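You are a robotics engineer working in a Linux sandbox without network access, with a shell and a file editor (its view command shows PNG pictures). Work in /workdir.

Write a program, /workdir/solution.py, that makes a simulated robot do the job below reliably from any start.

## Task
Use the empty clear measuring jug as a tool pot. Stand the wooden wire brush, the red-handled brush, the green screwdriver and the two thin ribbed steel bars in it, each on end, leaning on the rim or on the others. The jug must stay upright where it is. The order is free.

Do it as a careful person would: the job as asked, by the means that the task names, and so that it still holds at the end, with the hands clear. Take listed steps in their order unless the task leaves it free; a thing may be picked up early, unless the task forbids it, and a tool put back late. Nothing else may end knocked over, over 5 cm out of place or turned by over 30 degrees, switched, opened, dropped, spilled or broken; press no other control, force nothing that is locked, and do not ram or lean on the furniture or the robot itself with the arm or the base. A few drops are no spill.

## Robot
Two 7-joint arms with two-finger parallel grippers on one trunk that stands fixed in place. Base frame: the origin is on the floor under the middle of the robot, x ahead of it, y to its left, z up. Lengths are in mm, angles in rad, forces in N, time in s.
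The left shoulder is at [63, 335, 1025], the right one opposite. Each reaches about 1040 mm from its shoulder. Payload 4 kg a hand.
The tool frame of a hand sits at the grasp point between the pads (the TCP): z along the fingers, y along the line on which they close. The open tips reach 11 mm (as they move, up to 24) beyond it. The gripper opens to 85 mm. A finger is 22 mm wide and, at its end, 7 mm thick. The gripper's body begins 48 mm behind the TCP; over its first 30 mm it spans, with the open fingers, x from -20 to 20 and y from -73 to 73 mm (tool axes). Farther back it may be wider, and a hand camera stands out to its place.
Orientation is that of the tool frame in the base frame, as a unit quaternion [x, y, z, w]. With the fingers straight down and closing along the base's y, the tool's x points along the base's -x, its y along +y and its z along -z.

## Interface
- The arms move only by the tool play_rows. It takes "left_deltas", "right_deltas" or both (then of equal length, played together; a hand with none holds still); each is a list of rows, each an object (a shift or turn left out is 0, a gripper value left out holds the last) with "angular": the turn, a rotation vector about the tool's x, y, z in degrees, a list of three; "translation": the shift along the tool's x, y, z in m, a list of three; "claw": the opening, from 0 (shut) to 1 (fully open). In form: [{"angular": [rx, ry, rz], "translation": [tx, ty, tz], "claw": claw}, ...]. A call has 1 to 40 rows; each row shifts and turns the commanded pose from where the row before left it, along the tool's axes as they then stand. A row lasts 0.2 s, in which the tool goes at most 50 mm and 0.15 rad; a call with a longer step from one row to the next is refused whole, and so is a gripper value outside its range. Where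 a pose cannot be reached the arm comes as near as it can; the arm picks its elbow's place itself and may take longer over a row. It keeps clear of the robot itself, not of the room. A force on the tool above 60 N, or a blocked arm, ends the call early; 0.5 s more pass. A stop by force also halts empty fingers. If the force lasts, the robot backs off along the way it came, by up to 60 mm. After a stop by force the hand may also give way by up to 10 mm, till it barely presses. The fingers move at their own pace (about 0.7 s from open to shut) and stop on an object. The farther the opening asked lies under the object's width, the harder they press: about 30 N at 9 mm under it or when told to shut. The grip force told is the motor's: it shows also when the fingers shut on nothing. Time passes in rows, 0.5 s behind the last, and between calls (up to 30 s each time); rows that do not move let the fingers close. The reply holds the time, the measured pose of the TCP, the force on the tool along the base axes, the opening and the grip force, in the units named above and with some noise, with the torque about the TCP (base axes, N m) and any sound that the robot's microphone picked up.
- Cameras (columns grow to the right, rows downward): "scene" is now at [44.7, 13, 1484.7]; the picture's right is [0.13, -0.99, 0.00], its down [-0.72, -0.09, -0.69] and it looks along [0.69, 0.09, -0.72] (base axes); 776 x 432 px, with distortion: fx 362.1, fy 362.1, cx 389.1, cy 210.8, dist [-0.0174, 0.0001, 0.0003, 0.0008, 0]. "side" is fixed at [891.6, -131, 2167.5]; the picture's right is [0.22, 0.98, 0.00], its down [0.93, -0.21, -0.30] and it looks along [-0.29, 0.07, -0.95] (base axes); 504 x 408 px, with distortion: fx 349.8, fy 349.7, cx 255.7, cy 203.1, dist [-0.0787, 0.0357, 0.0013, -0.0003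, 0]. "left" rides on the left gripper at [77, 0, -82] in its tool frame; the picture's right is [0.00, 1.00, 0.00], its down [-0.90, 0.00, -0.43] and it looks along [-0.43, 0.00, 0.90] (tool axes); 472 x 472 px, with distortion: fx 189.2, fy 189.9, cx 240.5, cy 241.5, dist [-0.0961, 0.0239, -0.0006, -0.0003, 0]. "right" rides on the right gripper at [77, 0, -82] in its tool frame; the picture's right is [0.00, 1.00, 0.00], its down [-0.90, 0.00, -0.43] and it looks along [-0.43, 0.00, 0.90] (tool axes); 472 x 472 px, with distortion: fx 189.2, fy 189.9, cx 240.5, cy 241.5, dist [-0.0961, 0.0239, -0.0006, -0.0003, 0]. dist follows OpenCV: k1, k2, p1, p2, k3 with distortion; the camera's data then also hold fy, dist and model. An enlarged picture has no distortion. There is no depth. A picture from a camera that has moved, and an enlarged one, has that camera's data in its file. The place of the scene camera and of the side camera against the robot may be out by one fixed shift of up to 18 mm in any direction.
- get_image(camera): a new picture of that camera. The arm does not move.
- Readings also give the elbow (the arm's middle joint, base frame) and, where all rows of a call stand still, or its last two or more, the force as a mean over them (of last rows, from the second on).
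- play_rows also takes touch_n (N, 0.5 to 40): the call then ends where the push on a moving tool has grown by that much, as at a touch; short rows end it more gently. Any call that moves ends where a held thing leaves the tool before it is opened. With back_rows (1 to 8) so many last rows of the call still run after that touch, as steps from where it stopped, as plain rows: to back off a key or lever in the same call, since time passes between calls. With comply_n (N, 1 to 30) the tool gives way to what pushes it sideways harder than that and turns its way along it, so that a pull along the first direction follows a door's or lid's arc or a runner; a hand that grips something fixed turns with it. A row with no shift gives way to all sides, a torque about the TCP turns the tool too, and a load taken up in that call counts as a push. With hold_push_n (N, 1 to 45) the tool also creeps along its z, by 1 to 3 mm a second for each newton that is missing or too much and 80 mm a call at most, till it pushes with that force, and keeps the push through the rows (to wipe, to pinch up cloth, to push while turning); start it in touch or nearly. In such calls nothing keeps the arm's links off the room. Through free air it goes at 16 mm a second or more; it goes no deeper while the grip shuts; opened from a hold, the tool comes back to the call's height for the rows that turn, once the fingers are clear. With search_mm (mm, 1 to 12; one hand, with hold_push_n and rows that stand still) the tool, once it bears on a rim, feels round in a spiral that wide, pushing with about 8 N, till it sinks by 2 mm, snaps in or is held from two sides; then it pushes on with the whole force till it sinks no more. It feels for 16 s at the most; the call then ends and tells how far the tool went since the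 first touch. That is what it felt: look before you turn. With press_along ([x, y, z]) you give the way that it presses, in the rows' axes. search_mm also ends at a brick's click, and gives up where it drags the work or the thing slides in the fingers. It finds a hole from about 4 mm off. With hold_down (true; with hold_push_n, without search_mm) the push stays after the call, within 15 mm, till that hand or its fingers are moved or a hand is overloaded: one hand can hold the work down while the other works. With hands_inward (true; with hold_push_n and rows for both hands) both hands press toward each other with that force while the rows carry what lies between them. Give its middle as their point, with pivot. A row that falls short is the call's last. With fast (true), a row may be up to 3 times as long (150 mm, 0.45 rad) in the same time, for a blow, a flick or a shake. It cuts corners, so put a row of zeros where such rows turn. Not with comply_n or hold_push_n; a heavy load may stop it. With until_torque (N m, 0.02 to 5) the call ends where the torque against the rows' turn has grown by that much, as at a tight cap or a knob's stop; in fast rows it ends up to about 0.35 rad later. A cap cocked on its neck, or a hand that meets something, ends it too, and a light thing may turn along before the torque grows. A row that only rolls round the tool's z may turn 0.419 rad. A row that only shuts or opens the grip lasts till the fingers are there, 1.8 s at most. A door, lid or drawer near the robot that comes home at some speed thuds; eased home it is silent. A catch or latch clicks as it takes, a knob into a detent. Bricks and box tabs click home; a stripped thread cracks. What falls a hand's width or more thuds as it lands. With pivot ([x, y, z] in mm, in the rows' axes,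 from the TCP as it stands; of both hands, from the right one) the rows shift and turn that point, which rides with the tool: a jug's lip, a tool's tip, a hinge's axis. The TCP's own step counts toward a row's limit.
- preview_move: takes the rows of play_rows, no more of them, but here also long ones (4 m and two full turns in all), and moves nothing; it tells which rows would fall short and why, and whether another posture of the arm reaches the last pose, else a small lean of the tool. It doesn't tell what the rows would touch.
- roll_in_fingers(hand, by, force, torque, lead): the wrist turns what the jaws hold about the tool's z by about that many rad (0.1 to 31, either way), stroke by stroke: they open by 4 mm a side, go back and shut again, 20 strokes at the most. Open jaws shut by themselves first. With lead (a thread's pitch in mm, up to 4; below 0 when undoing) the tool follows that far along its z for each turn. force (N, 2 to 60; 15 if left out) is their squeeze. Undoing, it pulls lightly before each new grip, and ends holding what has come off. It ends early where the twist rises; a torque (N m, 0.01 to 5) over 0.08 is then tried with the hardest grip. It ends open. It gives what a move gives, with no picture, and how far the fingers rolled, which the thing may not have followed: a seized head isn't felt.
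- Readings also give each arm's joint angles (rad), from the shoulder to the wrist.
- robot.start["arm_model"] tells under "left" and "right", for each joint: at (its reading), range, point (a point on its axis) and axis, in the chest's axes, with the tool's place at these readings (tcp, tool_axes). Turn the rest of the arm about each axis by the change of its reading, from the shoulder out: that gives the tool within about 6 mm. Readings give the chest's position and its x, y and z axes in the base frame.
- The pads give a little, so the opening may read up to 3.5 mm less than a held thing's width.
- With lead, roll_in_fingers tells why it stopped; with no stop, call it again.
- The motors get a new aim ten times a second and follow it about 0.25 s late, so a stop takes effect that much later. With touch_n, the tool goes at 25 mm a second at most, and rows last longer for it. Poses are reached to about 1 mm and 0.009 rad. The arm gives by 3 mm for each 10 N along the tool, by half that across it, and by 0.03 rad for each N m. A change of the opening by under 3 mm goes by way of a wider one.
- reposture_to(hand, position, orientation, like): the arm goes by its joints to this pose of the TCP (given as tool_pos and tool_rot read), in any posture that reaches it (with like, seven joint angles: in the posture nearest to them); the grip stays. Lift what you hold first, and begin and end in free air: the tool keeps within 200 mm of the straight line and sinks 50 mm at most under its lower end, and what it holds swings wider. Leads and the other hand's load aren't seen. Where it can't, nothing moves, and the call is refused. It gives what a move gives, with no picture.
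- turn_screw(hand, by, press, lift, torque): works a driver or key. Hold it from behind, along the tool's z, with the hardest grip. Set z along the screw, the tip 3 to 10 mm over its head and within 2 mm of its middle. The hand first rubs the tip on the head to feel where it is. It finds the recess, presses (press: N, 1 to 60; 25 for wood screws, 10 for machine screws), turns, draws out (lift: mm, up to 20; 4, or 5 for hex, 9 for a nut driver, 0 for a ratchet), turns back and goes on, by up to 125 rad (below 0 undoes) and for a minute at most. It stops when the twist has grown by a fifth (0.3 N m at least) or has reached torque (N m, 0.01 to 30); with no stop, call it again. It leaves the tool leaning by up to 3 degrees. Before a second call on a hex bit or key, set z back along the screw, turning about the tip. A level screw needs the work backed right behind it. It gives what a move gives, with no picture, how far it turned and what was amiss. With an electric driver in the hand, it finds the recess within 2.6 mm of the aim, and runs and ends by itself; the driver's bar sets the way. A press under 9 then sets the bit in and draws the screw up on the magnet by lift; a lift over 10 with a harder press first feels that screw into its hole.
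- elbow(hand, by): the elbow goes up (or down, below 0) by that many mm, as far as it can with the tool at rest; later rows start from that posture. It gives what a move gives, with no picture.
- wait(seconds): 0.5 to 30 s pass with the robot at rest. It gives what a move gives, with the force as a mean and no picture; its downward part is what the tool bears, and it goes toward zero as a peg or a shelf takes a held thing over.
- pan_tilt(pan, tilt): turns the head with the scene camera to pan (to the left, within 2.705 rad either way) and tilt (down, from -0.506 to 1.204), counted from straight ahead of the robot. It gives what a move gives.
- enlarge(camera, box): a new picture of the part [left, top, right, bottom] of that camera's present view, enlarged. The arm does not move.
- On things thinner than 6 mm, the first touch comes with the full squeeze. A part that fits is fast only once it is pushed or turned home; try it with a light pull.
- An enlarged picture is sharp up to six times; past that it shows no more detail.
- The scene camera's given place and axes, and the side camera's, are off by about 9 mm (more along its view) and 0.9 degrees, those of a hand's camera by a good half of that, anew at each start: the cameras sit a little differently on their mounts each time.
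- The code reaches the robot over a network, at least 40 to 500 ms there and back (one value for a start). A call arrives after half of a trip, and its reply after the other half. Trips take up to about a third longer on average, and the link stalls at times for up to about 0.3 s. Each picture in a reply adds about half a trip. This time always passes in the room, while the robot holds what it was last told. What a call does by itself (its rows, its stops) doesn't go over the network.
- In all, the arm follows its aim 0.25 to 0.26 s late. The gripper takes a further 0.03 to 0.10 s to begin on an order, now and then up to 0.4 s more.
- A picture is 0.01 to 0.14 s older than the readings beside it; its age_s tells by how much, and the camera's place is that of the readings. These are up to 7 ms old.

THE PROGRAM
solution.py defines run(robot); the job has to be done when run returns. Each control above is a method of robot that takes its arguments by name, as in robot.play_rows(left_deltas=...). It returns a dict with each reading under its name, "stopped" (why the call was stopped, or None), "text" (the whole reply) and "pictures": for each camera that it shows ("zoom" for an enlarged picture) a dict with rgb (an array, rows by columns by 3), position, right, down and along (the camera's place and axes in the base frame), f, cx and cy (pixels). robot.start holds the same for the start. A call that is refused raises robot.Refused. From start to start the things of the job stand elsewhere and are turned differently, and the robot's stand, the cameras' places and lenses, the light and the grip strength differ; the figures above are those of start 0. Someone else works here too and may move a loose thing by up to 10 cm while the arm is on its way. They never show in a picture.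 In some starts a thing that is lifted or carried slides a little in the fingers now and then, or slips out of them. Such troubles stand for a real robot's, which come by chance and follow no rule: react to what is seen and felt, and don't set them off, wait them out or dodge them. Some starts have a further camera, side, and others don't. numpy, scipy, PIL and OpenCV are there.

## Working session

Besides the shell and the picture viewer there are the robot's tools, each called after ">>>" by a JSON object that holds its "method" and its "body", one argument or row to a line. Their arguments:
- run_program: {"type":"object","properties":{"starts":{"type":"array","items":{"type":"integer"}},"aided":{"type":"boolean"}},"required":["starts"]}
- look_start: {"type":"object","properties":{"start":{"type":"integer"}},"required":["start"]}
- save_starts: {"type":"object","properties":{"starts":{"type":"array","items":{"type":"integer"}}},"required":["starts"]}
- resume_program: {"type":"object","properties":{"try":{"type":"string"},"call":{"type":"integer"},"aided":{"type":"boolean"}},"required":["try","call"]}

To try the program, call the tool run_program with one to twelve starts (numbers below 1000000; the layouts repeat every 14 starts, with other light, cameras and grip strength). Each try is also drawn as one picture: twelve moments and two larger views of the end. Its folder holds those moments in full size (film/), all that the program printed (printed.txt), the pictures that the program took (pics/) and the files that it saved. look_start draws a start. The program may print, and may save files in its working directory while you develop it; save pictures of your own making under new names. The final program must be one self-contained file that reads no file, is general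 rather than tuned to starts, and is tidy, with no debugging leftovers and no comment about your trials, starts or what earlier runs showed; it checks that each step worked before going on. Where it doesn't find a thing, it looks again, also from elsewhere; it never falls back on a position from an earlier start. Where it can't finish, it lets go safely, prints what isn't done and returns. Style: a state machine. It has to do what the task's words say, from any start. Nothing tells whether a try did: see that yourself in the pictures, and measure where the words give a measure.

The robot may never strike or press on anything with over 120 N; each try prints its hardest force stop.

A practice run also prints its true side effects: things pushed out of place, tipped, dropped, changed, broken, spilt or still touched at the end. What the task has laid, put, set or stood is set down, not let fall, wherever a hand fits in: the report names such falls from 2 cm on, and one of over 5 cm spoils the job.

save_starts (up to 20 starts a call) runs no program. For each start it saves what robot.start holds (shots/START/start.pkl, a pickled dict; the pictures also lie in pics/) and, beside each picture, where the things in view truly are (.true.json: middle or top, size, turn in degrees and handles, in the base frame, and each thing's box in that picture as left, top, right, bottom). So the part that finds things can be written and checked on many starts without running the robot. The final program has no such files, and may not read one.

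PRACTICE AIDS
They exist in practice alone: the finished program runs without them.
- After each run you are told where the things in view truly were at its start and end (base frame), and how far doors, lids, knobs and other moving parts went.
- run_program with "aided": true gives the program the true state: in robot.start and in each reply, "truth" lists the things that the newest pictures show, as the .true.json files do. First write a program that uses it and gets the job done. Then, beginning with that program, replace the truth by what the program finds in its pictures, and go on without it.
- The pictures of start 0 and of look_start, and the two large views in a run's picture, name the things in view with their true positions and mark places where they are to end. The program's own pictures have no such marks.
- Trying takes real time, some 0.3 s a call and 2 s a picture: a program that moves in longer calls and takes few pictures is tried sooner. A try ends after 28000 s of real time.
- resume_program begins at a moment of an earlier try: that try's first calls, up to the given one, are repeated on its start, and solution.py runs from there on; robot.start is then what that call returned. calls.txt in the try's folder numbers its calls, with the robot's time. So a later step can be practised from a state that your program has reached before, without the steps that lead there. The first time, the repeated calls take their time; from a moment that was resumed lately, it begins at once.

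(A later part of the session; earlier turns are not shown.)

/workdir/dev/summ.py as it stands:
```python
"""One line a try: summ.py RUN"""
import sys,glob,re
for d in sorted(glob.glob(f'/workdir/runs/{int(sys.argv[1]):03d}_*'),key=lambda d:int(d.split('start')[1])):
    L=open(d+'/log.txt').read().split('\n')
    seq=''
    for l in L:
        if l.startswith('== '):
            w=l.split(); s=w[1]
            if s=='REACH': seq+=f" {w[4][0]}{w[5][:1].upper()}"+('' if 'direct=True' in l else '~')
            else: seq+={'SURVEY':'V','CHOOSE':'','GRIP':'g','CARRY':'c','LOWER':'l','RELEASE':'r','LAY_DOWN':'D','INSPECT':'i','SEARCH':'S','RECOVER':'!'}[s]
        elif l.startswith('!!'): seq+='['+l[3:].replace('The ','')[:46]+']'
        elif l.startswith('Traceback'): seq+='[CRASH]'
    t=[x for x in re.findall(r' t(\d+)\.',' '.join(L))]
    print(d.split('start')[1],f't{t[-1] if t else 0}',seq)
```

View /workdir/runs/013_start18/film.png

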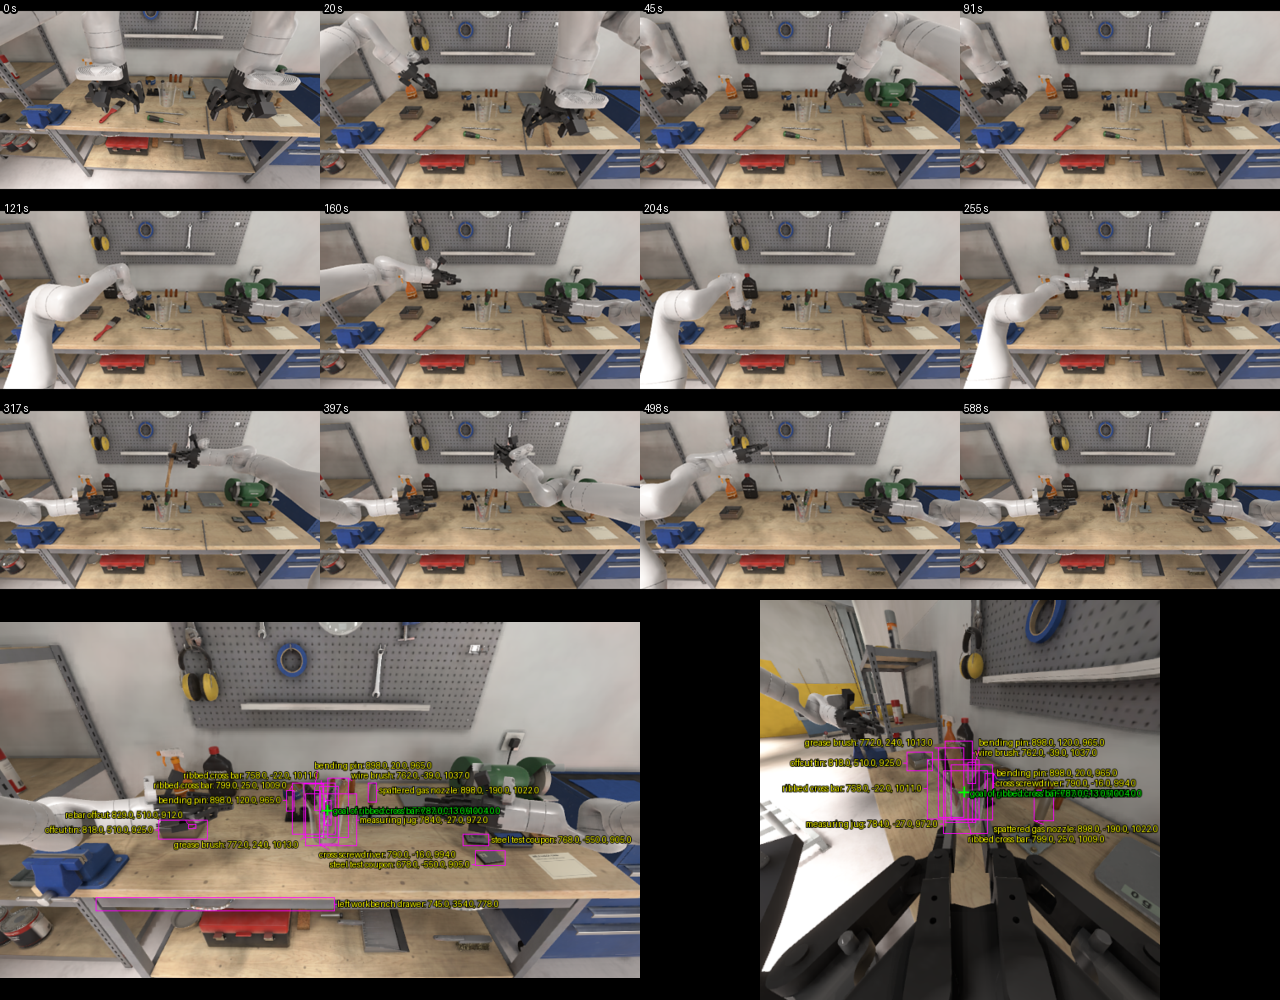

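```bash
cd /workdir/dev; python summ.py 13; grep -v '^   [0-9]' ../runs/013_start18/log.txt | cut -c1-190 | tail -75; du -sh ../runs/013_start18
```

```text
18 t587 V lGgclri lR~gD lRgclri rWgclri rSgclri lSgcl[steel bar didn't reach the jug's floor.]clri[All five tools stand in the jug.]
  plan c7.3 foot[ -6.5 -18.3] 11@-137 az54 pit5 q[ 0.   0.5 -0.   1.1 -1.5  0.9  1.6]
== LOWER t317.2 cpu39
  hold wire :hand foot[ -6.  -19.8 255.6] 11@-139 err[-4.7 -8.5 -2.1] z[1156.0, 1425.0] seen 67 78 89
  hold s 210->205 slant 74.4->74.5 same=False
  jug True val1.11 shift[-0.9 -0.1] err[-0.1 -0.4] yaw-101.0 z[900.0, 1045.0]
  plan c7.3 foot[ -6.5 -18.3] 11@-137 az54 pit5 q[ 0.   0.5 -0.   1.2 -1.5  0.9  1.6]
== RELEASE t341.4 cpu40
== INSPECT t345.3 cpu40
  jug True val1.26 shift[-1.5 -1.7] err[-0.1 -0.4] yaw-101.0 z[900.0, 1045.0]
  stand green:jug foot[-3.5 -1.2  4. ] 18@-42 err[ 2.5 -2.7  0. ] z[902.0, 1105.0] true20@-43 seen 92 93 91
  stand red-h:jug foot[-11.3  -2.3   4.5] 17@90 err[ -6.7 -10.2   1.4] z[902.0, 1121.0] true16@103 seen 91 95 91
  stand wire :jug foot[-15.3 -11.9   4.1] 14@-124 err[-12.5  -7.5  -2. ] z[903.0, 1172.0] true5@-153 seen 93 92 93
== CHOOSE t348.2 cpu43
== REACH t348.2 cpu44 right steel bar Grasp(s=205, slant=90, roll=0, flip=1, spare=30) direct=True
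  lying steel:bench c[ 642.3 -270.2  906.1] yaw-10 err[4.3 0.8 2.1] z[900.0, 907.0] seen 98 99
== GRIP t364.3 cpu44
== CARRY t379.1 cpu44
  hold steel:hand foot[ -10.9 -170.1  169.2] 22@168 err[ 10.8  -1.4 -22.7] z[1092.0, 1330.0] seen 85 12 75
  hold s 205->236 slant 89.9->88.8 same=False
  jug True val0.98 shift[-1.2 -0.9] err[-0.1 -0.4] yaw-101.0 z[900.0, 1045.0]
  plan c13.2 foot[  0.7 -13.5] 21@166 az30 pit-14 q[ 0.4  0.2  0.   1.6  0.2 -0.6  0.1]
== LOWER t398.6 cpu46
  hold steel:hand foot[ -8.6 -11.9 319.9] 20@164 err[ 2.   1.2 -0.1] z[1221.0, 1459.0] seen 58 21 54
  hold s 236->210 slant 88.8->89.6 same=False
  jug True val0.92 shift[-0.9 -0.2] err[-0.1 -0.4] yaw-101.0 z[900.0, 1045.0]
  plan c13.2 foot[  0.7 -13.5] 21@166 az30 pit-15 q[ 0.4  0.3 -0.   1.7  0.2 -0.7  0.1]
== RELEASE t428.1 cpu47
== INSPECT t432.3 cpu47
  jug True val1.15 shift[-3.8  2.3] err[-2.6  1.8] yaw-100.0 z[900.0, 1045.0]
  stand green:jug foot[-16.4 -29.4   5.5] 21@-4 err[ -3.6 -17.2   0.9] z[901.0, 1104.0] true23@-34 seen 92 93 91
  stand red-h:jug foot[ -5.8 -17.7   5.9] 18@111 err[-14.3 -22.9   2.2] z[902.0, 1121.0] true16@106 seen 90 93 91
  stand wire :jug foot[  2.  -21.3   4. ] 16@-146 err[-10.1 -10.4  -2.4] z[903.0, 1171.0] true8@-163 seen 93 93 93
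  stand steel:jug foot[43.7 -3.4  5.5] 33@178 err[0.3 7.1 3.1] z[903.0, 1117.0] seen 93 95 90
== CHOOSE t440.4 cpu51
== REACH t440.4 cpu51 left steel bar Grasp(s=218, slant=90, roll=0, flip=1, spare=30) direct=True
  lying steel:bench c[681.4   0.6 904.6] yaw87 err[ 1.4 -2.4  0.6] z[900.0, 907.0] seen 99 99
== GRIP t465.6 cpu52
== CARRY t480.3 cpu52
  hold steel:hand foot[-19.9 165.9 194.8] 16@65 err[-1.6  3.1 -1.9] z[1099.0, 1341.0] seen 31 71 80
  hold s 218->218 slant 90.0->90.0 same=True
  jug True val0.78 shift[ 1.8 -2.4] err[-0.8 -0.7] yaw-100.0 z[900.0, 1045.0]
  plan c15.0 foot[7.8 7.9] 16@65 az-66 pit-10 q[-0.   0.8 -0.   0.6 -1.7  1.2  1.3]
== LOWER t501.0 cpu54
  hold steel:hand foot[ 12.5   2.1 302.6] 17@71 err[0.2 1.  1.9] z[1202.0, 1444.0] seen 37 72 92
  hold s 218->215 slant 90.0->87.8 same=False
  jug True val0.71 shift[0.3 0. ] err[-0.8 -0.7] yaw-100.0 z[900.0, 1045.0]
  plan c16.0 foot[7.8 7.9] 16@65 az-66 pit-8 q[-0.   0.9 -0.   0.5 -1.7  1.2  1.2]
  hold steel:hand foot[ 7.   2.9 21.5] 16@65 err[1.2 0.4 2.5] z[921.0, 1164.0] seen 30 90 84
  hold s 215->215 slant 87.8->87.8 same=True
!! The steel bar didn't reach the jug's floor.
== CARRY t538.2 cpu55
  hold steel:hand foot[-14.8 170.  196. ] 13@60 err[ 2.2 -0.   3.6] z[1094.0, 1340.0] seen 32 82 92
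  hold s 215->215 slant 87.8->87.8 same=True
  jug True val0.81 shift[-0.5 -0. ] err[-0.8 -0.7] yaw-100.0 z[900.0, 1045.0]
  stand green:jug foot[-15.5 -16.8   4. ] 21@-10 err[ -1.2 -10.2  -0.7] z[901.0, 1105.0] true22@-31 seen 27 93 92
  stand red-h:jug foot[ -5.8 -17.7   5.9] 18@111 err[-12.5 -25.3   2.2] z[902.0, 1120.0] true16@106 DOUBTED seen 30 92 90
  stand wire :jug foot[  1.5 -21.5   4.7] 15@-146 err[ -6.  -11.8  -0.9] z[903.0, 1171.0] true8@-163 seen 31 94 93
  stand steel:jug foot[ 40.3 -19.3   4.4] 33@172 err[ 0.9 -3.1  2.3] z[903.0, 1117.0] seen 30 95 91
  plan c33.2 foot[11.7 13.2] 13@59 az-67 pit-6 q[-0.   0.9  0.   0.4 -1.6  1.2  1.1]
== LOWER t552.7 cpu60
  hold steel:hand foot[ 12.5  16.6 297.5] 13@55 err[2.1 1.2 3.4] z[1196.0, 1442.0] seen 46 74 92
  hold s 215->213 slant 87.8->89.0 same=False
  jug True val0.72 shift[0.7 0.1] err[-0.8 -0.7] yaw-100.0 z[900.0, 1045.0]
  hold steel:hand foot[18.4  0.4 11.4] 16@68 err[ 4.  -6.3 -2.4] z[914.0, 1160.0] seen 47 90 82
  hold s 213->221 slant 89.0->84.6 same=False
== RELEASE t578.3 cpu61
== INSPECT t583.8 cpu61
  jug True val1.21 shift[-2. -0.] err[-0.8 -0.7] yaw-100.0 z[900.0, 1045.0]
  stand green:jug foot[-39.6  21.2   4. ] 33@-24 err[ 6.9  1.4 -1.6] z[899.0, 1089.0] true35@-31 seen 91 94 93
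  stand red-h:jug foot[  9.8 -18.    5.7] 22@128 err[ -2.3 -22.   -2.7] z[903.0, 1122.0] true12@120 seen 90 91 92
  stand wire :jug foot[  0.5 -18.9  10. ] 17@-153 err[-11.2 -11.    2.8] z[903.0, 1171.0] true9@-175 seen 93 94 94
  stand steel:jug foot[ 39.5 -21.5   4. ] 33@170 err[ 0.1 -1.   0.7] z[903.0, 1118.0] seen 94 94 90
  stand steel:jug foot[ 10.  -35.7   4.1] 32@79 err[ 9.6 -8.   3.6] z[904.0, 1115.0] seen 93 91 91
== CHOOSE t587.1 cpu65
!! All five tools stand in the jug.
113M	../runs/013_start18
```

>>> {"method": "run_program", "body": {
  "starts": [5,6,7,8],
  "aided": true
}}

```text
start 5: the program ran to its end; ended at 685 s after 304 calls; force stops 0; side effects: none; picture: runs/014_start5/film.png
truly, at the start (base frame, mm): wire brush middle [665.0, -380.0, 920.0], turned -2.0 degrees; measuring jug middle [663.0, 1.0, 972.0], turned 124.0 degrees; grease brush middle [584.0, 255.0, 908.0], turned 94.0 degrees; cross screwdriver middle [821.0, 279.0, 915.0], turned 137.0 degrees; ribbed cross bar middle [738.0, -168.0, 904.0], turned 168.0 degrees; ribbed cross bar middle [700.0, -120.0, 904.0], turned 0.0 degrees
truly, at the end (base frame, mm): wire brush middle [651.0, -30.0, 1027.0], turned -126.0 degrees; measuring jug middle [662.0, -1.0, 972.0], turned 126.0 degrees; grease brush middle [645.0, -2.0, 1009.0], turned -127.0 degrees; cross screwdriver middle [692.0, -19.0, 995.0], turned 105.0 degrees; ribbed cross bar middle [664.0, -50.0, 1017.0], turned -106.0 degrees; ribbed cross bar middle [679.0, 15.0, 1009.0], turned 92.0 degrees; steel test coupon middle [678.0, -500.0, 905.0], turned -80.0 degrees; steel test coupon middle [768.0, -500.0, 905.0], turned -97.0 degrees; spattered gas nozzle middle [898.0,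 -140.0, 1022.0], turned 0.0 degrees; bending pin middle [898.0, 170.0, 965.0], turned 0.0 degrees
truly, parts that move: left workbench drawer slides from 0 (shut) to 415 (open) mm: 0 at the start, 0 to 0 on the way, 0 at the end; vice jaw slides from 0 (shut) to 80 (open) mm: -0 at the start, -0 to -0 on the way, -0 at the end; vice screw bar turns from 0 (shut) to 200 (open) degrees: -0 at the start, -0 to -0 on the way, -0 at the end; parts scale tare button slides from 0 (shut) to 2 (open) mm: -0 at the start, -0 to -0 on the way, -0 at the end; right workbench drawer slides from 0 (shut) to 415 (open) mm: 0 at the start, 0 to 0 on the way, 0 at the end; bench grinder switch turns from -7 (shut) to 7 (open) degrees: -7 at the start, -7 to -7 on the way, -7 at the end; bench grinder wheels turns from 0 (shut) to 180 (open) degrees: 0 at the start, 0 to 0 on the way, 0 at the end
The steel bar couldn't be gripped there.
All five tools stand in the jug.

start 6: the program ran to its end; ended at 534 s after 263 calls; force stops 0; side effects: none; picture: runs/014_start6/film.png
truly, at the start (base frame, mm): wire brush middle [652.0, -175.0, 920.0], turned 176.0 degrees; measuring jug middle [729.0, 6.0, 972.0], turned -4.0 degrees; grease brush middle [717.0, 319.0, 908.0], turned -18.0 degrees; cross screwdriver middle [553.0, 224.0, 915.0], turned 80.0 degrees; ribbed cross bar middle [625.0, -370.0, 904.0], turned 153.0 degrees; ribbed cross bar middle [650.0, -120.0, 904.0], turned 0.0 degrees
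truly, at the end (base frame, mm): wire brush middle [690.0, -22.0, 1035.0], turned -118.0 degrees; measuring jug middle [725.0, 4.0, 972.0], turned -7.0 degrees; grease brush middle [701.0, 38.0, 1010.0], turned 135.0 degrees; cross screwdriver middle [731.0, -12.0, 1004.0], turned 160.0 degrees; ribbed cross bar middle [685.0, 1.0, 1010.0], turned -178.0 degrees; ribbed cross bar middle [677.0, 5.0, 1006.0], turned -15.0 degrees; steel test coupon middle [628.0, -500.0, 905.0], turned -80.0 degrees; spattered gas nozzle middle [848.0, -140.0, 1022.0], turned 0.0 degrees; bending pin middle [848.0, 170.0, 965.0], turned 0.0 degrees; steel test coupon middle [718.0, -500.0, 905.0], turned -97.0 degrees; bending pin middle [848.0, 70.0, 965.0], turned 0.0 degrees; rebar offcut middle [735.0, 560.0, 912.0], turned -93.0 degrees; left workbench drawer middle [695.0, 404.0, 778.0], slid to 0.0 (shut 0.0, open 415.0); right workbench drawer middle [695.0, -404.0, 778.0], slid to 0.0 (shut 0.0, open 415.0); rebar offcut middle [757.0, 560.0, 912.0], turned -91.0 degrees; offcut tin middle [768.0, 560.0, 925.0], turned -90.0 degrees
truly, parts that move: left workbench drawer slides from 0 (shut) to 415 (open) mm: 0 at the start, 0 to 0 on the way, 0 at the end; vice jaw slides from 0 (shut) to 80 (open) mm: -0 at the start, -0 to -0 on the way, -0 at the end; vice screw bar turns from 0 (shut) to 200 (open) degrees: -0 at the start, -0 to -0 on the way, -0 at the end; parts scale tare button slides from 0 (shut) to 2 (open) mm: -0 at the start, -0 to -0 on the way, -0 at the end; right workbench drawer slides from 0 (shut) to 415 (open) mm: 0 at the start, 0 to 0 on the way, 0 at the end
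All five tools stand in the jug.

start 7: the program ran to its end; ended at 1121 s after 518 calls; force stops 0; side effects: none; picture: runs/014_start7/film.png
truly, at the start (base frame, mm): wire brush middle [722.0, -362.0, 920.0], turned 166.0 degrees; measuring jug middle [694.0, 84.0, 972.0], turned 95.0 degrees; grease brush middle [651.0, 369.0, 908.0], turned 77.0 degrees; cross screwdriver middle [869.0, 280.0, 915.0], turned 52.0 degrees; ribbed cross bar middle [672.0, -232.0, 904.0], turned 10.0 degrees; ribbed cross bar middle [641.0, -107.0, 904.0], turned 14.0 degrees
truly, at the end (base frame, mm): wire brush middle [687.0, 48.0, 1027.0], turned -118.0 degrees; measuring jug middle [691.0, 88.0, 972.0], turned 100.0 degrees; grease brush middle [675.0, 74.0, 1007.0], turned -114.0 degrees; cross screwdriver middle [711.0, 70.0, 996.0], turned 105.0 degrees; ribbed cross bar middle [683.0, 111.0, 1015.0], turned -120.0 degrees; ribbed cross bar middle [706.0, 65.0, 1029.0], turned 92.0 degrees; rebar offcut middle [785.0, 510.0, 912.0], turned -93.0 degrees; spattered gas nozzle middle [898.0, -190.0, 1022.0], turned 0.0 degrees; rebar offcut middle [807.0, 510.0, 912.0], turned -91.0 degrees; offcut tin middle [818.0, 510.0, 925.0], turned -90.0 degrees; vice jaw middle [558.0, 710.0, 970.0], slid to -0.0 (shut 0.0, open 80.0); rebar offcut middle [829.0, 510.0, 912.0], turned -89.0 degrees; vice screw bar middle [483.0, 710.0, 946.0], turned to -0.0 degrees (shut 0.0, open 200.0); left workbench drawer middle [745.0, 354.0, 778.0], slid to 0.0 (shut 0.0, open 415.0); rebar offcut middle [851.0, 510.0, 912.0], turned -87.0 degrees
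truly, parts that move: left workbench drawer slides from 0 (shut) to 415 (open) mm: 0 at the start, 0 to 0 on the way, 0 at the end; vice jaw slides from 0 (shut) to 80 (open) mm: -0 at the start, -0 to -0 on the way, -0 at the end; vice screw bar turns from 0 (shut) to 200 (open) degrees: -0 at the start, -0 to -0 on the way, -0 at the end; right workbench drawer slides from 0 (shut) to 415 (open) mm: 0 at the start, 0 to 0 on the way, 0 at the end; parts scale tare button slides from 0 (shut) to 2 (open) mm: -0 at the start, -0 to -0 on the way, -0 at the end; bench grinder switch turns from -7 (shut) to 7 (open) degrees: -7 at the start, -7 to -7 on the way, -7 at the end; bench grinder wheels turns from 0 (shut) to 180 (open) degrees: 0 at the start, 0 to 0 on the way, 0 at the end
The wire brush couldn't be gripped there.
The wire brush couldn't be gripped there.
The steel bar didn't reach the jug's floor.
A move was cut short: it found no way there; nothing moved
The steel bar didn't reach the jug's floor.
The steel bar didn't reach the jug's floor.
The steel bar didn't reach the jug's floor.
A move was cut short: it found no way there; nothing moved
The steel bar didn't reach the jug's floor.
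A move was cut short: it found no way there; nothing moved
A move was cut short: it found no way there; nothing moved
A move was cut short: it found no way there; nothing moved
A move was cut short: it found no way there; nothing moved
The steel bar didn't reach the jug's floor.
A move was cut short: it found no way there; nothing moved
All five tools stand in the jug.

start 8: the program ran to its end; ended at 836 s after 419 calls; force stops 0; side effects: cross bar is still touched; picture: runs/014_start8/film.png
truly, at the start (base frame, mm): wire brush middle [750.0, -414.0, 920.0], turned 171.0 degrees; measuring jug middle [744.0, -7.0, 972.0], turned 81.0 degrees; grease brush middle [842.0, 309.0, 908.0], turned 169.0 degrees; cross screwdriver middle [703.0, 151.0, 915.0], turned -13.0 degrees; ribbed cross bar middle [832.0, -258.0, 904.0], turned 170.0 degrees; ribbed cross bar middle [656.0, -147.0, 904.0], turned -172.0 degrees
truly, at the end (base frame, mm): wire brush middle [733.0, -45.0, 1024.0], turned -130.0 degrees; measuring jug middle [744.0, -7.0, 972.0], turned 80.0 degrees; grease brush middle [721.0, 12.0, 1013.0], turned 144.0 degrees; cross screwdriver middle [760.0, -22.0, 996.0], turned 106.0 degrees; ribbed cross bar middle [693.0, -21.0, 1027.0], turned -170.0 degrees; ribbed cross bar middle [569.0, -562.0, 1111.0], turned 132.0 degrees; steel test coupon middle [678.0, -550.0, 905.0], turned -80.0 degrees; steel test coupon middle [768.0, -550.0, 905.0], turned -97.0 degrees; weld check card middle [648.0, -770.0, 900.0], turned -86.0 degrees; bending pin middle [898.0, 120.0, 965.0], turned 0.0 degrees; ink pad middle [798.0, -675.0, 908.0], turned -90.0 degrees; rebar offcut middle [785.0, 510.0, 912.0], turned -93.0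 degrees; rebar offcut middle [807.0, 510.0, 912.0], turned -91.0 degrees; left workbench drawer middle [745.0, 354.0, 778.0], slid to 0.0 (shut 0.0, open 415.0); offcut tin middle [818.0, 510.0, 925.0], turned -90.0 degrees; rebar offcut middle [829.0, 510.0, 912.0], turned -89.0 degrees
truly, parts that move: left workbench drawer slides from 0 (shut) to 415 (open) mm: 0 at the start, 0 to 0 on the way, 0 at the end; vice jaw slides from 0 (shut) to 80 (open) mm: -0 at the start, -0 to -0 on the way, -0 at the end; vice screw bar turns from 0 (shut) to 200 (open) degrees: -0 at the start, -0 to -0 on the way, -0 at the end; right workbench drawer slides from 0 (shut) to 415 (open) mm: 0 at the start, 0 to 0 on the way, 0 at the end; parts scale tare button slides from 0 (shut) to 2 (open) mm: -0 at the start, -0 to -0 on the way, -0 at the end; bench grinder switch turns from -7 (shut) to 7 (open) degrees: -7 at the start, -7 to -7 on the way, -7 at the end; bench grinder wheels turns from 0 (shut) to 180 (open) degrees: 0 at the start, 0 to 0 on the way, 0 at the end
The red-handled brush couldn't be gripped there.
The wire brush couldn't be gripped there.
The wire brush couldn't be gripped there.
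The steel bar slipped out of the fingers.
The steel bar didn't reach the jug's floor.
The steel bar didn't reach the jug's floor.
A move was cut short: it found no way there; nothing moved
A move was cut short: it found no way there; nothing moved
A move was cut short: there is no clear way
A move was cut short: there is no clear way
A move was cut short: there is no clear way
A move was cut short: there is no clear way
A move was cut short: there is no clear way
A move was cut short: there is no clear way
A move was cut short: there is no clear way
A move was cut short: there is no clear way
A move was cut short: there is no clear way
A move was cut short: there is no clear way
A hand couldn't be taken clear.
Not done: not in the jug: steel bar.
```

```bash
cd /workdir/dev; python summ.py 14; cat src/20_tools.py src/30_jug.py
```

```text
5 t683 V lG~gD lGgclri lRgclri rWgclri rSg[steel bar couldn't be gripped there.] rSgclri rS~gD rSgclri[All five tools stand in the jug.]
6 t533 V lGgclri lR~gD lRgclri rWgclri rSgclri rSgclri[All five tools stand in the jug.]
7 t1120 V lGgclri lRgclri rWg[wire brush couldn't be gripped there.] rWg[wire brush couldn't be gripped there.] rWgclri rSgcl[steel bar didn't reach the jug's floor.]clri[A move was cut short: it found no way there; n]! rSgcl[steel bar didn't reach the jug's floor.]cl[steel bar didn't reach the jug's floor.]cl[steel bar didn't reach the jug's floor.]c[A move was cut short: it found no way there; n]!cD rSgcl[steel bar didn't reach the jug's floor.]c[A move was cut short: it found no way there; n]!c[A move was cut short: it found no way there; n]!c[A move was cut short: it found no way there; n]!cDS rSgc[A move was cut short: it found no way there; n]!cl[steel bar didn't reach the jug's floor.]c[A move was cut short: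 it found no way there; n]!clri[All five tools stand in the jug.]
8 t836 V lGgclri lRg[red-handled brush couldn't be gripped there.] lRgclri rWg[wire brush couldn't be gripped there.] rWg[wire brush couldn't be gripped there.] rWgclri rS~g[steel bar slipped out of the fingers.]!S rS~gD rSgclri rSgcl[steel bar didn't reach the jug's floor.]cl[steel bar didn't reach the jug's floor.]cl[A move was cut short: it found no way there; n]!c[A move was cut short: it found no way there; n]!cD[A move was cut short: there is no clear way]!cD[A move was cut short: there is no clear way]!cD[A move was cut short: there is no clear way]!cD[A move was cut short: there is no clear way]!cD[A move was cut short: there is no clear way]!cD[A move was cut short: there is no clear way]!cD[A move was cut short: there is no clear way]!cD[A move was cut short: there is no clear way]!cD[A move was cut short: there is no clear way]!cD[A move was cut short: there is no clear way][A hand couldn't be taken clear.][Not done: not in the jug: steel bar.]

# ---------------------------------------------------------------- the tools

class Kind:
    """A tool's shape, counted from the end that is to stand on the jug's floor.

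    profile: rows of (distance, half width, half thickness); colours: rows of (from, to, look);
    rest, slope: the heights its middle may have when it lies, and its slope then; balance: its centre of mass;
    holds: where it is gripped for standing it up; slants: the hand's angles to its axis there, the best first;
    roll: how far the hand may lean sideways (degrees); lean: the bearing from the jug's middle at which it is
    best leant, and its foot's distance that way; bristles: where those begin that stand off its underside.
    """

    def __init__(self, name, profile, colours, rest, balance, holds, slants, lean, roll=0, slope=0, bristles=None):
        self.name, self.profile, self.colours, self.rest = name, np.array(profile, float), colours, rest
        self.balance, self.holds, self.slants, self.roll, self.lean = balance, holds, slants, roll, lean
        self.length, self.slope, self.bristles = self.profile[-1, 0], slope, bristles
        self.probes = {}
        for start, end, look in colours:
            rows = self.probes.setdefault(look, [])
            for s in np.linspace(start + 4, end - 4, max(1, round((end - start) / 8))):
                inner, outer = max(self.half_thickness(s) - 3.5, 0), self.half_width(s) + 4.5
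                rows.append([(s, -inner), (s, inner), (s, -outer), (s, outer)])
            for tip, way in ((0, 1), (self.length, -1)):
                if tip in (start, end):
                    rows += [[(tip + way * d, 0)] * 2 + [(tip - way * (d + 1), 0)] * 2 for d in (3, 6)]
        self.probes = {look: np.array(rows, float) for look, rows in self.probes.items()}
        self.count = sum(map(len, self.probes.values()))

    def half_width(self, s):
        return np.interp(s, self.profile[:, 0], self.profile[:, 1])

    def half_thickness(self, s):
        return np.interp(s, self.profile[:, 0], self.profile[:, 2])


SCREWDRIVER = Kind("green screwdriver",
                   [(0, 3, 3), (98, 3, 3), (101, 13, 12), (125, 14, 13), (165, 17, 15), (196, 16, 15), (204, 11, 10)],
                   [(0, 99, "steel"), (99, 125, "green"), (125, 190, "steel"), (190, 204, "green")],
                   rest=(10,), slope=0.075, balance=135, holds=(174, 180), slants=(75, 65, 90), roll=16, lean=(-15, 4))
RED_BRUSH = Kind("red-handled brush",
                 [(0, 8, 5), (25, 14.5, 7), (80, 9, 6), (105, 13, 7), (128, 25, 8), (220, 25.5, 8.5)],
                 [(0, 128, "red"), (128, 220, "steel")],
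                 rest=(8.5,), balance=125, holds=(180, 188), slants=(78, 90, 68), lean=(100, 15))
BAR = Kind("steel bar", [(0, 3.5, 3.5), (250, 3.5, 3.5)], [(0, 250, "steel")],
           rest=(3.5,), balance=125, holds=(205, 190, 218), slants=(90,), lean=(165, 18))
WIRE_BRUSH = Kind("wire brush", [(0, 10, 7), (133, 11, 7.5), (145, 14.5, 8), (266, 14.5, 8)], [(0, 266, "amber")],
                  rest=(30, 12), bristles=146, balance=165, holds=(205, 190, 220), slants=(75, 90, 65), lean=(-105, 18))
OWN_COLOURS = ("red", "green", "amber")
PLAINEST = (WIRE_BRUSH, SCREWDRIVER, RED_BRUSH, BAR)


@dataclass(eq=False)
class Tool:
    """place is "bench", "hand", "jug" or None when it isn't known.

    The axis points away from the foot; face is the way that its underside, as it lay, now looks.
    """
    kind: Kind
    place: str = None
    foot: np.ndarray = None
    axis: np.ndarray = None
    face: np.ndarray = field(default_factory=lambda: -UP)
    doubted: bool = False
    attempts: int = 0

    def put(self, place, foot, axis, face):
        self.place, self.foot, self.axis, self.face, self.doubted = place, foot, axis, face, False

    def point(self, s):
        return self.foot + np.multiply.outer(s, self.axis)

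    def ends(self):
        return self.point(np.array([0, self.kind.length]))

    def ways(self):
        """The tool with each end as its foot that may be one."""
        return [self] + [replace(self, foot=self.point(BAR.length), axis=-self.axis)] * (self.kind is BAR)

    def balls(self, step=6):
        s = np.arange(3, self.kind.length, step)
        return self.point(s), self.kind.half_width(s)

    def clearance(self, points):
        """Distance to the tool."""
        kind, face = self.kind, unit(self.face - self.axis * (self.face @ self.axis))
        s = np.clip((points - self.foot) @ self.axis, 0, kind.length)
        along, out, across = np.moveaxis((points - self.point(s)) @ np.array([self.axis, face, np.cross(face, self.axis)]).T, -1, 0)
        thick = kind.half_thickness(s)
        if kind.bristles:
            out = out - np.clip(out, 0, np.clip(s - kind.bristles + 20, 0, 24))
        return np.sqrt(along ** 2 + out ** 2 + np.maximum(np.abs(across) - kind.half_width(s) + thick, 0) ** 2) - thick


def blank(views, tools):
    """Takes these tools out of the views, so that they aren't mistaken for others."""
    for view, tool in itertools.product(views, tools):
        centres, radii = tool.balls(4)
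        view.hide(centres, radii + 2, but=set(OWN_COLOURS) - set(tool.kind.probes))


def contrasts(kind, feet, axes, view):
    """For each pose and probe: how clearly the tool stands out there (0 to 1), or NaN where it can't be seen."""
    across = unit(np.cross(axes, feet - view.position))
    parts = []
    for look, probes in kind.probes.items():
        points = (feet[:, None, None] + probes[..., :1] * axes[:, None, None] + probes[..., 1:] * across[:, None, None])
        values = view.sample(view.looks[look], points, np.nan)
        beside = np.nan_to_num(values[..., 2:]) if look in OWN_COLOURS else values[..., 2:]
        parts.append(np.clip((values[..., :2] - beside).min(-1), 0, 1))
    return np.hstack(parts)


def support(kind, feet, axes, views):
    """The evidence for each pose: above 0 for what is seen as expected, below 0 for what is missing."""
    return sum(np.nansum(contrasts(kind, feet, axes, view) - 0.3, axis=1) for view in views) / kind.count


def sightings(kind, foot, axis, views):
    """For each view: the share of the tool that it could show at this pose, and how well it agrees with the pose."""
    values = np.vstack([contrasts(kind, foot[None], axis[None], view) for view in views])
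    seen = ~np.isnan(values)
    return seen.mean(1), np.nansum(values, axis=1) / np.maximum(seen.sum(1), 1)


def agreement(kind, foot, axis, views, share):
    """How well the pose agrees with the best of the views that could show that share of the tool; NaN if none."""
    shares, agreements = sightings(kind, foot, axis, views)
    return max(agreements[shares > share], default=np.nan)


def lying_poses(kind, rows):
    """Rows of (x, y, z of the middle, heading, slope) as feet and axes."""
    axes = heading(rows[:, 3]) * np.cos(rows[:, 4:]) + UP * np.sin(rows[:, 4:])
    return rows[:, :3] - axes * kind.length / 2, axes


def fit_lying(kind, foot, axis, views, level):
    """Improves the pose of a lying tool, which is taken to lie flat unless the views show otherwise.

    Returns its foot, its axis and the support for them.
    """
    def score(rows):
        off = np.min([np.abs(rows[:, 2] - level - rest) for rest in kind.rest], axis=0)
        sunk = np.maximum(level - rows[:, 2] + np.abs(rows[:, 4]) * kind.length / 2, 0)
        odd = 0.006 * off + 0.5 * np.abs(rows[:, 4] - kind.slope) + 0.03 * sunk
        return support(kind, *lying_poses(kind, rows), views) - odd

    stereo = np.ptp([view.position for view in views], axis=0).max() > 100
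    row = [*(foot + axis * kind.length / 2), np.arctan2(axis[1], axis[0]), np.arcsin(axis[2])]
    row, _ = refine(score, row, [8, 8, 0, 0.06, 0])
    shifts = np.arange(-108, 109, 4)
    rows = row + np.outer(shifts, [*heading(row[3]), 0, 0])
    row = rows[np.argmax(score(rows) - 0.0005 * np.abs(shifts))]
    row, value = refine(score, row, [2.5, 2.5, 4 * stereo, 0.015, 0.03 * stereo])
    feet, axes = lying_poses(kind, row[None])
    return feet[0], axes[0], value


def find_lying(kind, views, level, area):
    """Searches the views for a tool that lies within an area of the map; returns its foot and axis, or None."""
    rng = np.random.default_rng(1)
    start, end, look = min(kind.colours, key=lambda part: (part[2] == "steel", part[0] - part[1]))
    guesses = []
    for view, rest in itertools.product(views, kind.rest):
        image = np.nan_to_num(view.looks[look])
        if look == "steel":
            image = cv2.morphologyEx(image, cv2.MORPH_TOPHAT, view.patch(10, level))
        spots = view.ground(np.argwhere(image > 0.7)[:, ::-1].astype(float), level + rest)
        keep = np.all((spots[:, :2] > Grid.LOW) & (spots[:, :2] < Grid.HIGH), -1) & Grid.at(area, spots)
        if keep.sum() < 15:
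            continue
        count = min(12000, 20 * keep.sum())
        axes = heading(rng.uniform(0, 2 * np.pi, count))
        middles = rng.choice(spots[keep], count) + axes * (kind.length / 2 - rng.uniform(start, end, (count, 1)))
        axes = unit(axes + UP * kind.slope)
        feet = middles - axes * kind.length / 2
        best = np.argsort(-support(kind, feet, axes, [view]))[:60]
        guesses.append(np.hstack([feet[best], axes[best]]))
    if not guesses:
        return None
    guesses = np.vstack(guesses)
    guesses = guesses[np.argsort(-support(kind, guesses[:, :3], guesses[:, 3:], views))]
    fits = []
    while len(guesses) and len(fits) < 4:
        fits.append(fit_lying(kind, guesses[0, :3], guesses[0, 3:], views, level))
        guesses = guesses[np.linalg.norm(guesses[:, :3] - guesses[0, :3], axis=1) > 15]
    for foot, axis, _ in sorted(fits, key=lambda fit: -fit[2]):
        shares, agreements = sightings(kind, foot, axis, views)
        plain = 0.7 if kind is BAR else 0.5
        witnesses = {tuple(view.position.round(-1)) for view, good in zip(views, np.minimum(shares, agreements)) if good > 0.45}
        if (len(witnesses) > 1 and shares.max() > plain and np.average(agreements, weights=shares) > plain
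                and Grid.at(area, foot + axis * kind.balance)):
            return foot, axis
    return None


def fit_held(hold, p, R, views, wide):
    """The hold as the views show it, after any sliding or swivelling between the pads; wide allows for much of it."""
    kind, s = hold.tool.kind, -hold.foot @ hold.axis
    grip = hold.foot + s * hold.axis

    def poses(rows):
        axes = unit(turn(np.outer(rows[:, 1], (0, 1, 0))) @ hold.axis + np.outer(rows[:, 2], (0, 1, 0)))
        return grip + rows[:, 3:] @ np.eye(3)[1:] - axes * (s + rows[:, :1]), axes

    def score(rows):
        feet, axes = poses(rows)
        return support(kind, p + feet @ R.T, axes @ R.T, views) - np.abs(rows) @ [0.002, 0.15, 1.5, 0.02, 0.01]

    fits = []
    for swivels, handicap in ((3, 0), (50, 0.2))[:1 + wide]:
        rows = np.array([(slide, 0.03 * swivel, 0, 0, 0) for slide in range(-48, 49, 4) for swivel in range(-swivels, swivels + 1)])
        row, value = refine(score, rows[score(rows).argmax()], [4, 0.025, 0.012, 1, 3], rounds=10)
        fits.append((value - handicap, *poses(row[None])))
    _, feet, axes = max(fits, key=lambda fit: fit[0])
    seen = agreement(kind, p + R @ feet[0], R @ axes[0], views, 0.3) > 0.45
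    return replace(hold, foot=feet[0], axis=axes[0]) if seen else hold

# ---------------------------------------------------------------- the jug

@dataclass
class Jug:
    """base is the middle of its underside; handle is the bearing of its handle."""
    base: np.ndarray
    handle: float = 0.0
    doubted: bool = False
    HEIGHT, FLOOR, WALL, RING = 145.0, 4.0, 3.0, 40.5

    @classmethod
    def radius(cls, height):
        return 49 + 11 * height / cls.HEIGHT

    def balls(self):
        heights = np.linspace(20, self.HEIGHT - 25, 8)
        return self.base + UP * heights[:, None], self.radius(heights) + 4

    def unveil(self, view):
        """Allows for the jug's hazy wall, behind which red and steel look paler and wood can't be told."""
        rings = [self.base + UP * h + heading(np.arange(24) * np.pi / 12) * self.radius(h) for h in (0, self.HEIGHT)]
        outline = cv2.convexHull(np.rint(view.project(np.vstack(rings))).astype(np.int32))
        behind = cv2.fillConvexPoly(np.zeros(view.rgb.shape[:2], np.uint8), outline, 1) > 0
        view.looks["amber"][behind] = np.nan
        view.looks["red"][behind] = np.minimum(2 * view.looks["red"][behind], 1)
        view.looks["steel"][behind] = 1.7 * view.looks["steel"][behind] - 0.2

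    def clearance(self, points, solid):
        """Signed distance to the jug with its handle and spout; solid counts its inside as taken."""
        d = points - self.base
        height, out = d[..., 2], np.hypot(d[..., 0], d[..., 1])
        beyond = out - self.radius(np.clip(height, 0, self.HEIGHT))
        side = beyond if solid else np.abs(beyond + self.WALL / 2) - self.WALL / 2
        body = corner_distance(side, height - self.HEIGHT)
        along, across = d @ heading(self.handle), np.abs(d @ heading(self.handle + np.pi / 2))
        handle = corner_distance(corner_distance(np.abs(along - 80) - 22, across - 12), height - 142)
        spout = np.hypot(np.hypot(along + 65, across), height - 137) - 9
        return np.minimum(body, np.minimum(handle, spout))


def corner_distance(a, b):
    """Signed distance to the region where both signed distances are negative."""
    return np.hypot(np.maximum(a, 0), np.maximum(b, 0)) + np.minimum(np.maximum(a, b), 0)


def outline_support(bases, view, gap):
    """How much of a jug's outline shows as a step from hazy to clear bench, for each base."""
    toward = view.position - bases
    bearing = np.arctan2(toward[:, 1:2], toward[:, :1])
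    graze = np.arccos(np.minimum(Jug.radius(toward[:, 2:]) / np.hypot(toward[:, :1], toward[:, 1:2]), 1))
    rise, foot, top = np.linspace(10, 135, 9), np.linspace(-1, 1, 13), np.linspace(0, 1, 15)
    angles = bearing + np.hstack([graze * foot, graze + 0 * rise, 0 * rise - graze, graze + 2 * (np.pi - graze) * top])
    heights = np.concatenate([2 + 0 * foot, rise, rise, Jug.HEIGHT + 0 * top])[:, None]
    inner, outer = (view.sample(view.looks["haze"], bases[:, None] + UP * heights
                                + heading(angles) * (Jug.radius(heights) + d), np.nan) for d in (-gap, gap))
    return np.nansum(np.clip((inner - outer) / 0.05, -1, 1) - 0.15, axis=1) / len(heights)


def ring_support(bases, view):
    """How much of the thin dark ring under a jug's floor shows, for each base."""
    around = heading(np.linspace(0, 2 * np.pi, 40, endpoint=False))
    inner, ring, outer = (view.sample(view.light, bases[:, None] + UP + around * (Jug.RING + d)) for d in (-3, 0, 3))
    return np.clip((np.minimum(inner, outer) - ring) / 0.08, 0, 1).mean(1)


def fit_jug(views, level, near=None, reach=None):
    """Finds the jug, anywhere or within reach of a place; returns its base and the support, about 0.6 a view."""
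    def score(rows):
        bases = np.column_stack([rows, np.full(len(rows), level)])
        return sum(outline_support(bases, view, 2.5) + 0.5 * ring_support(bases, view) for view in views)

    bases = Grid.plane(level, 3 if near is None else 2).reshape(-1, 3)
    if near is not None:
        bases = bases[np.linalg.norm(bases - near, axis=1) < reach]
    coarse = sum(outline_support(bases, view, 5) for view in views)
    xy, value = refine(score, bases[coarse.argmax(), :2], [4, 4])
    return np.append(xy, level), value


def find_handle(jug, views):
    """The handle's bearing: a strip of haze stands off there, and the red scale lies 84 degrees before it."""
    bearings = np.radians(np.arange(0, 360, 3))
    strip = np.array([(72, 132), (84, 128), (92, 115), (94, 100), (95, 85), (95, 70), (95, 55), (95, 42)])
    points = jug.base + heading(bearings)[:, None] * strip[:, :1] + UP * strip[:, 1:]
    outward, heights = heading(bearings - np.radians(84))[:, None], np.arange(25, 135, 1.5)[:, None]
    scale = jug.base + outward * jug.radius(heights) + UP * heights
    total = 0
    for view in views:
        across = unit(np.cross(np.gradient(points, axis=1), points - view.position))
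        haze = np.where(view.cover(*jug.balls()), np.float32(np.nan), view.looks["haze"])
        left, middle, right = (view.sample(haze, points + d * across, np.nan) for d in (-14, 0, 14))
        total = total + np.nansum(np.clip((middle - np.fmax(left, right)) / 0.03, -0.3, 1), axis=1)
        facing = np.abs(dot(unit(scale - view.position), outward))
        total = total + np.nansum(facing * view.sample(view.looks["print"], scale), axis=1)
    return bearings[ndimage.gaussian_filter1d(total, 1, mode="wrap").argmax()]


def fit_standing(tool, jug, views):
    """Looks for the tool standing in the jug, by preference as it stood; returns its foot and axis, or None.

    A pose is a row of: where the foot stands, where the axis passes the rim's height, how far the foot is raised.
    """
    kind, rise, stood = tool.kind, jug.HEIGHT - jug.FLOOR, tool.place == "jug"
    before = np.concatenate([(tool.point(s / tool.axis[2]) - jug.base)[:2] for s in (0, rise)] + [[0]]) if stood else 0

    def poses(rows):
        feet = jug.base + np.column_stack([rows[:, :2], jug.FLOOR + np.abs(rows[:, 4])])
        return feet, unit(np.column_stack([rows[:, 2:4] - rows[:, :2], np.full(len(rows), rise)]))

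    def score(rows):
        outside = np.maximum(np.hypot(*rows[:, :2].T) - 45, 0) + np.maximum(np.hypot(*rows[:, 2:4].T) - 55, 0)
        moved = stood * (0.001 * np.hypot(*(rows - before)[:, :2].T) + 0.003 * np.hypot(*(rows - before)[:, 2:4].T))
        return support(kind, *poses(rows), views) - 0.05 * outside - 0.006 * np.abs(rows[:, 4]) - moved

    rows = np.random.default_rng(2).uniform(-1, 1, (12000, 5)) * [46, 46, 55, 55, 0]
    starts = list(rows[np.argsort(-score(rows))[:3]]) + [before] * stood
    row, _ = max((refine(score, start, [7, 7, 5, 5, 3], rounds=10) for start in starts), key=lambda fit: fit[1])
    feet, axes = poses(row[None])
    return (feet[0], axes[0]) if support(kind, feet, axes, views)[0] > (0.03 if stood else 0.25) else None
```

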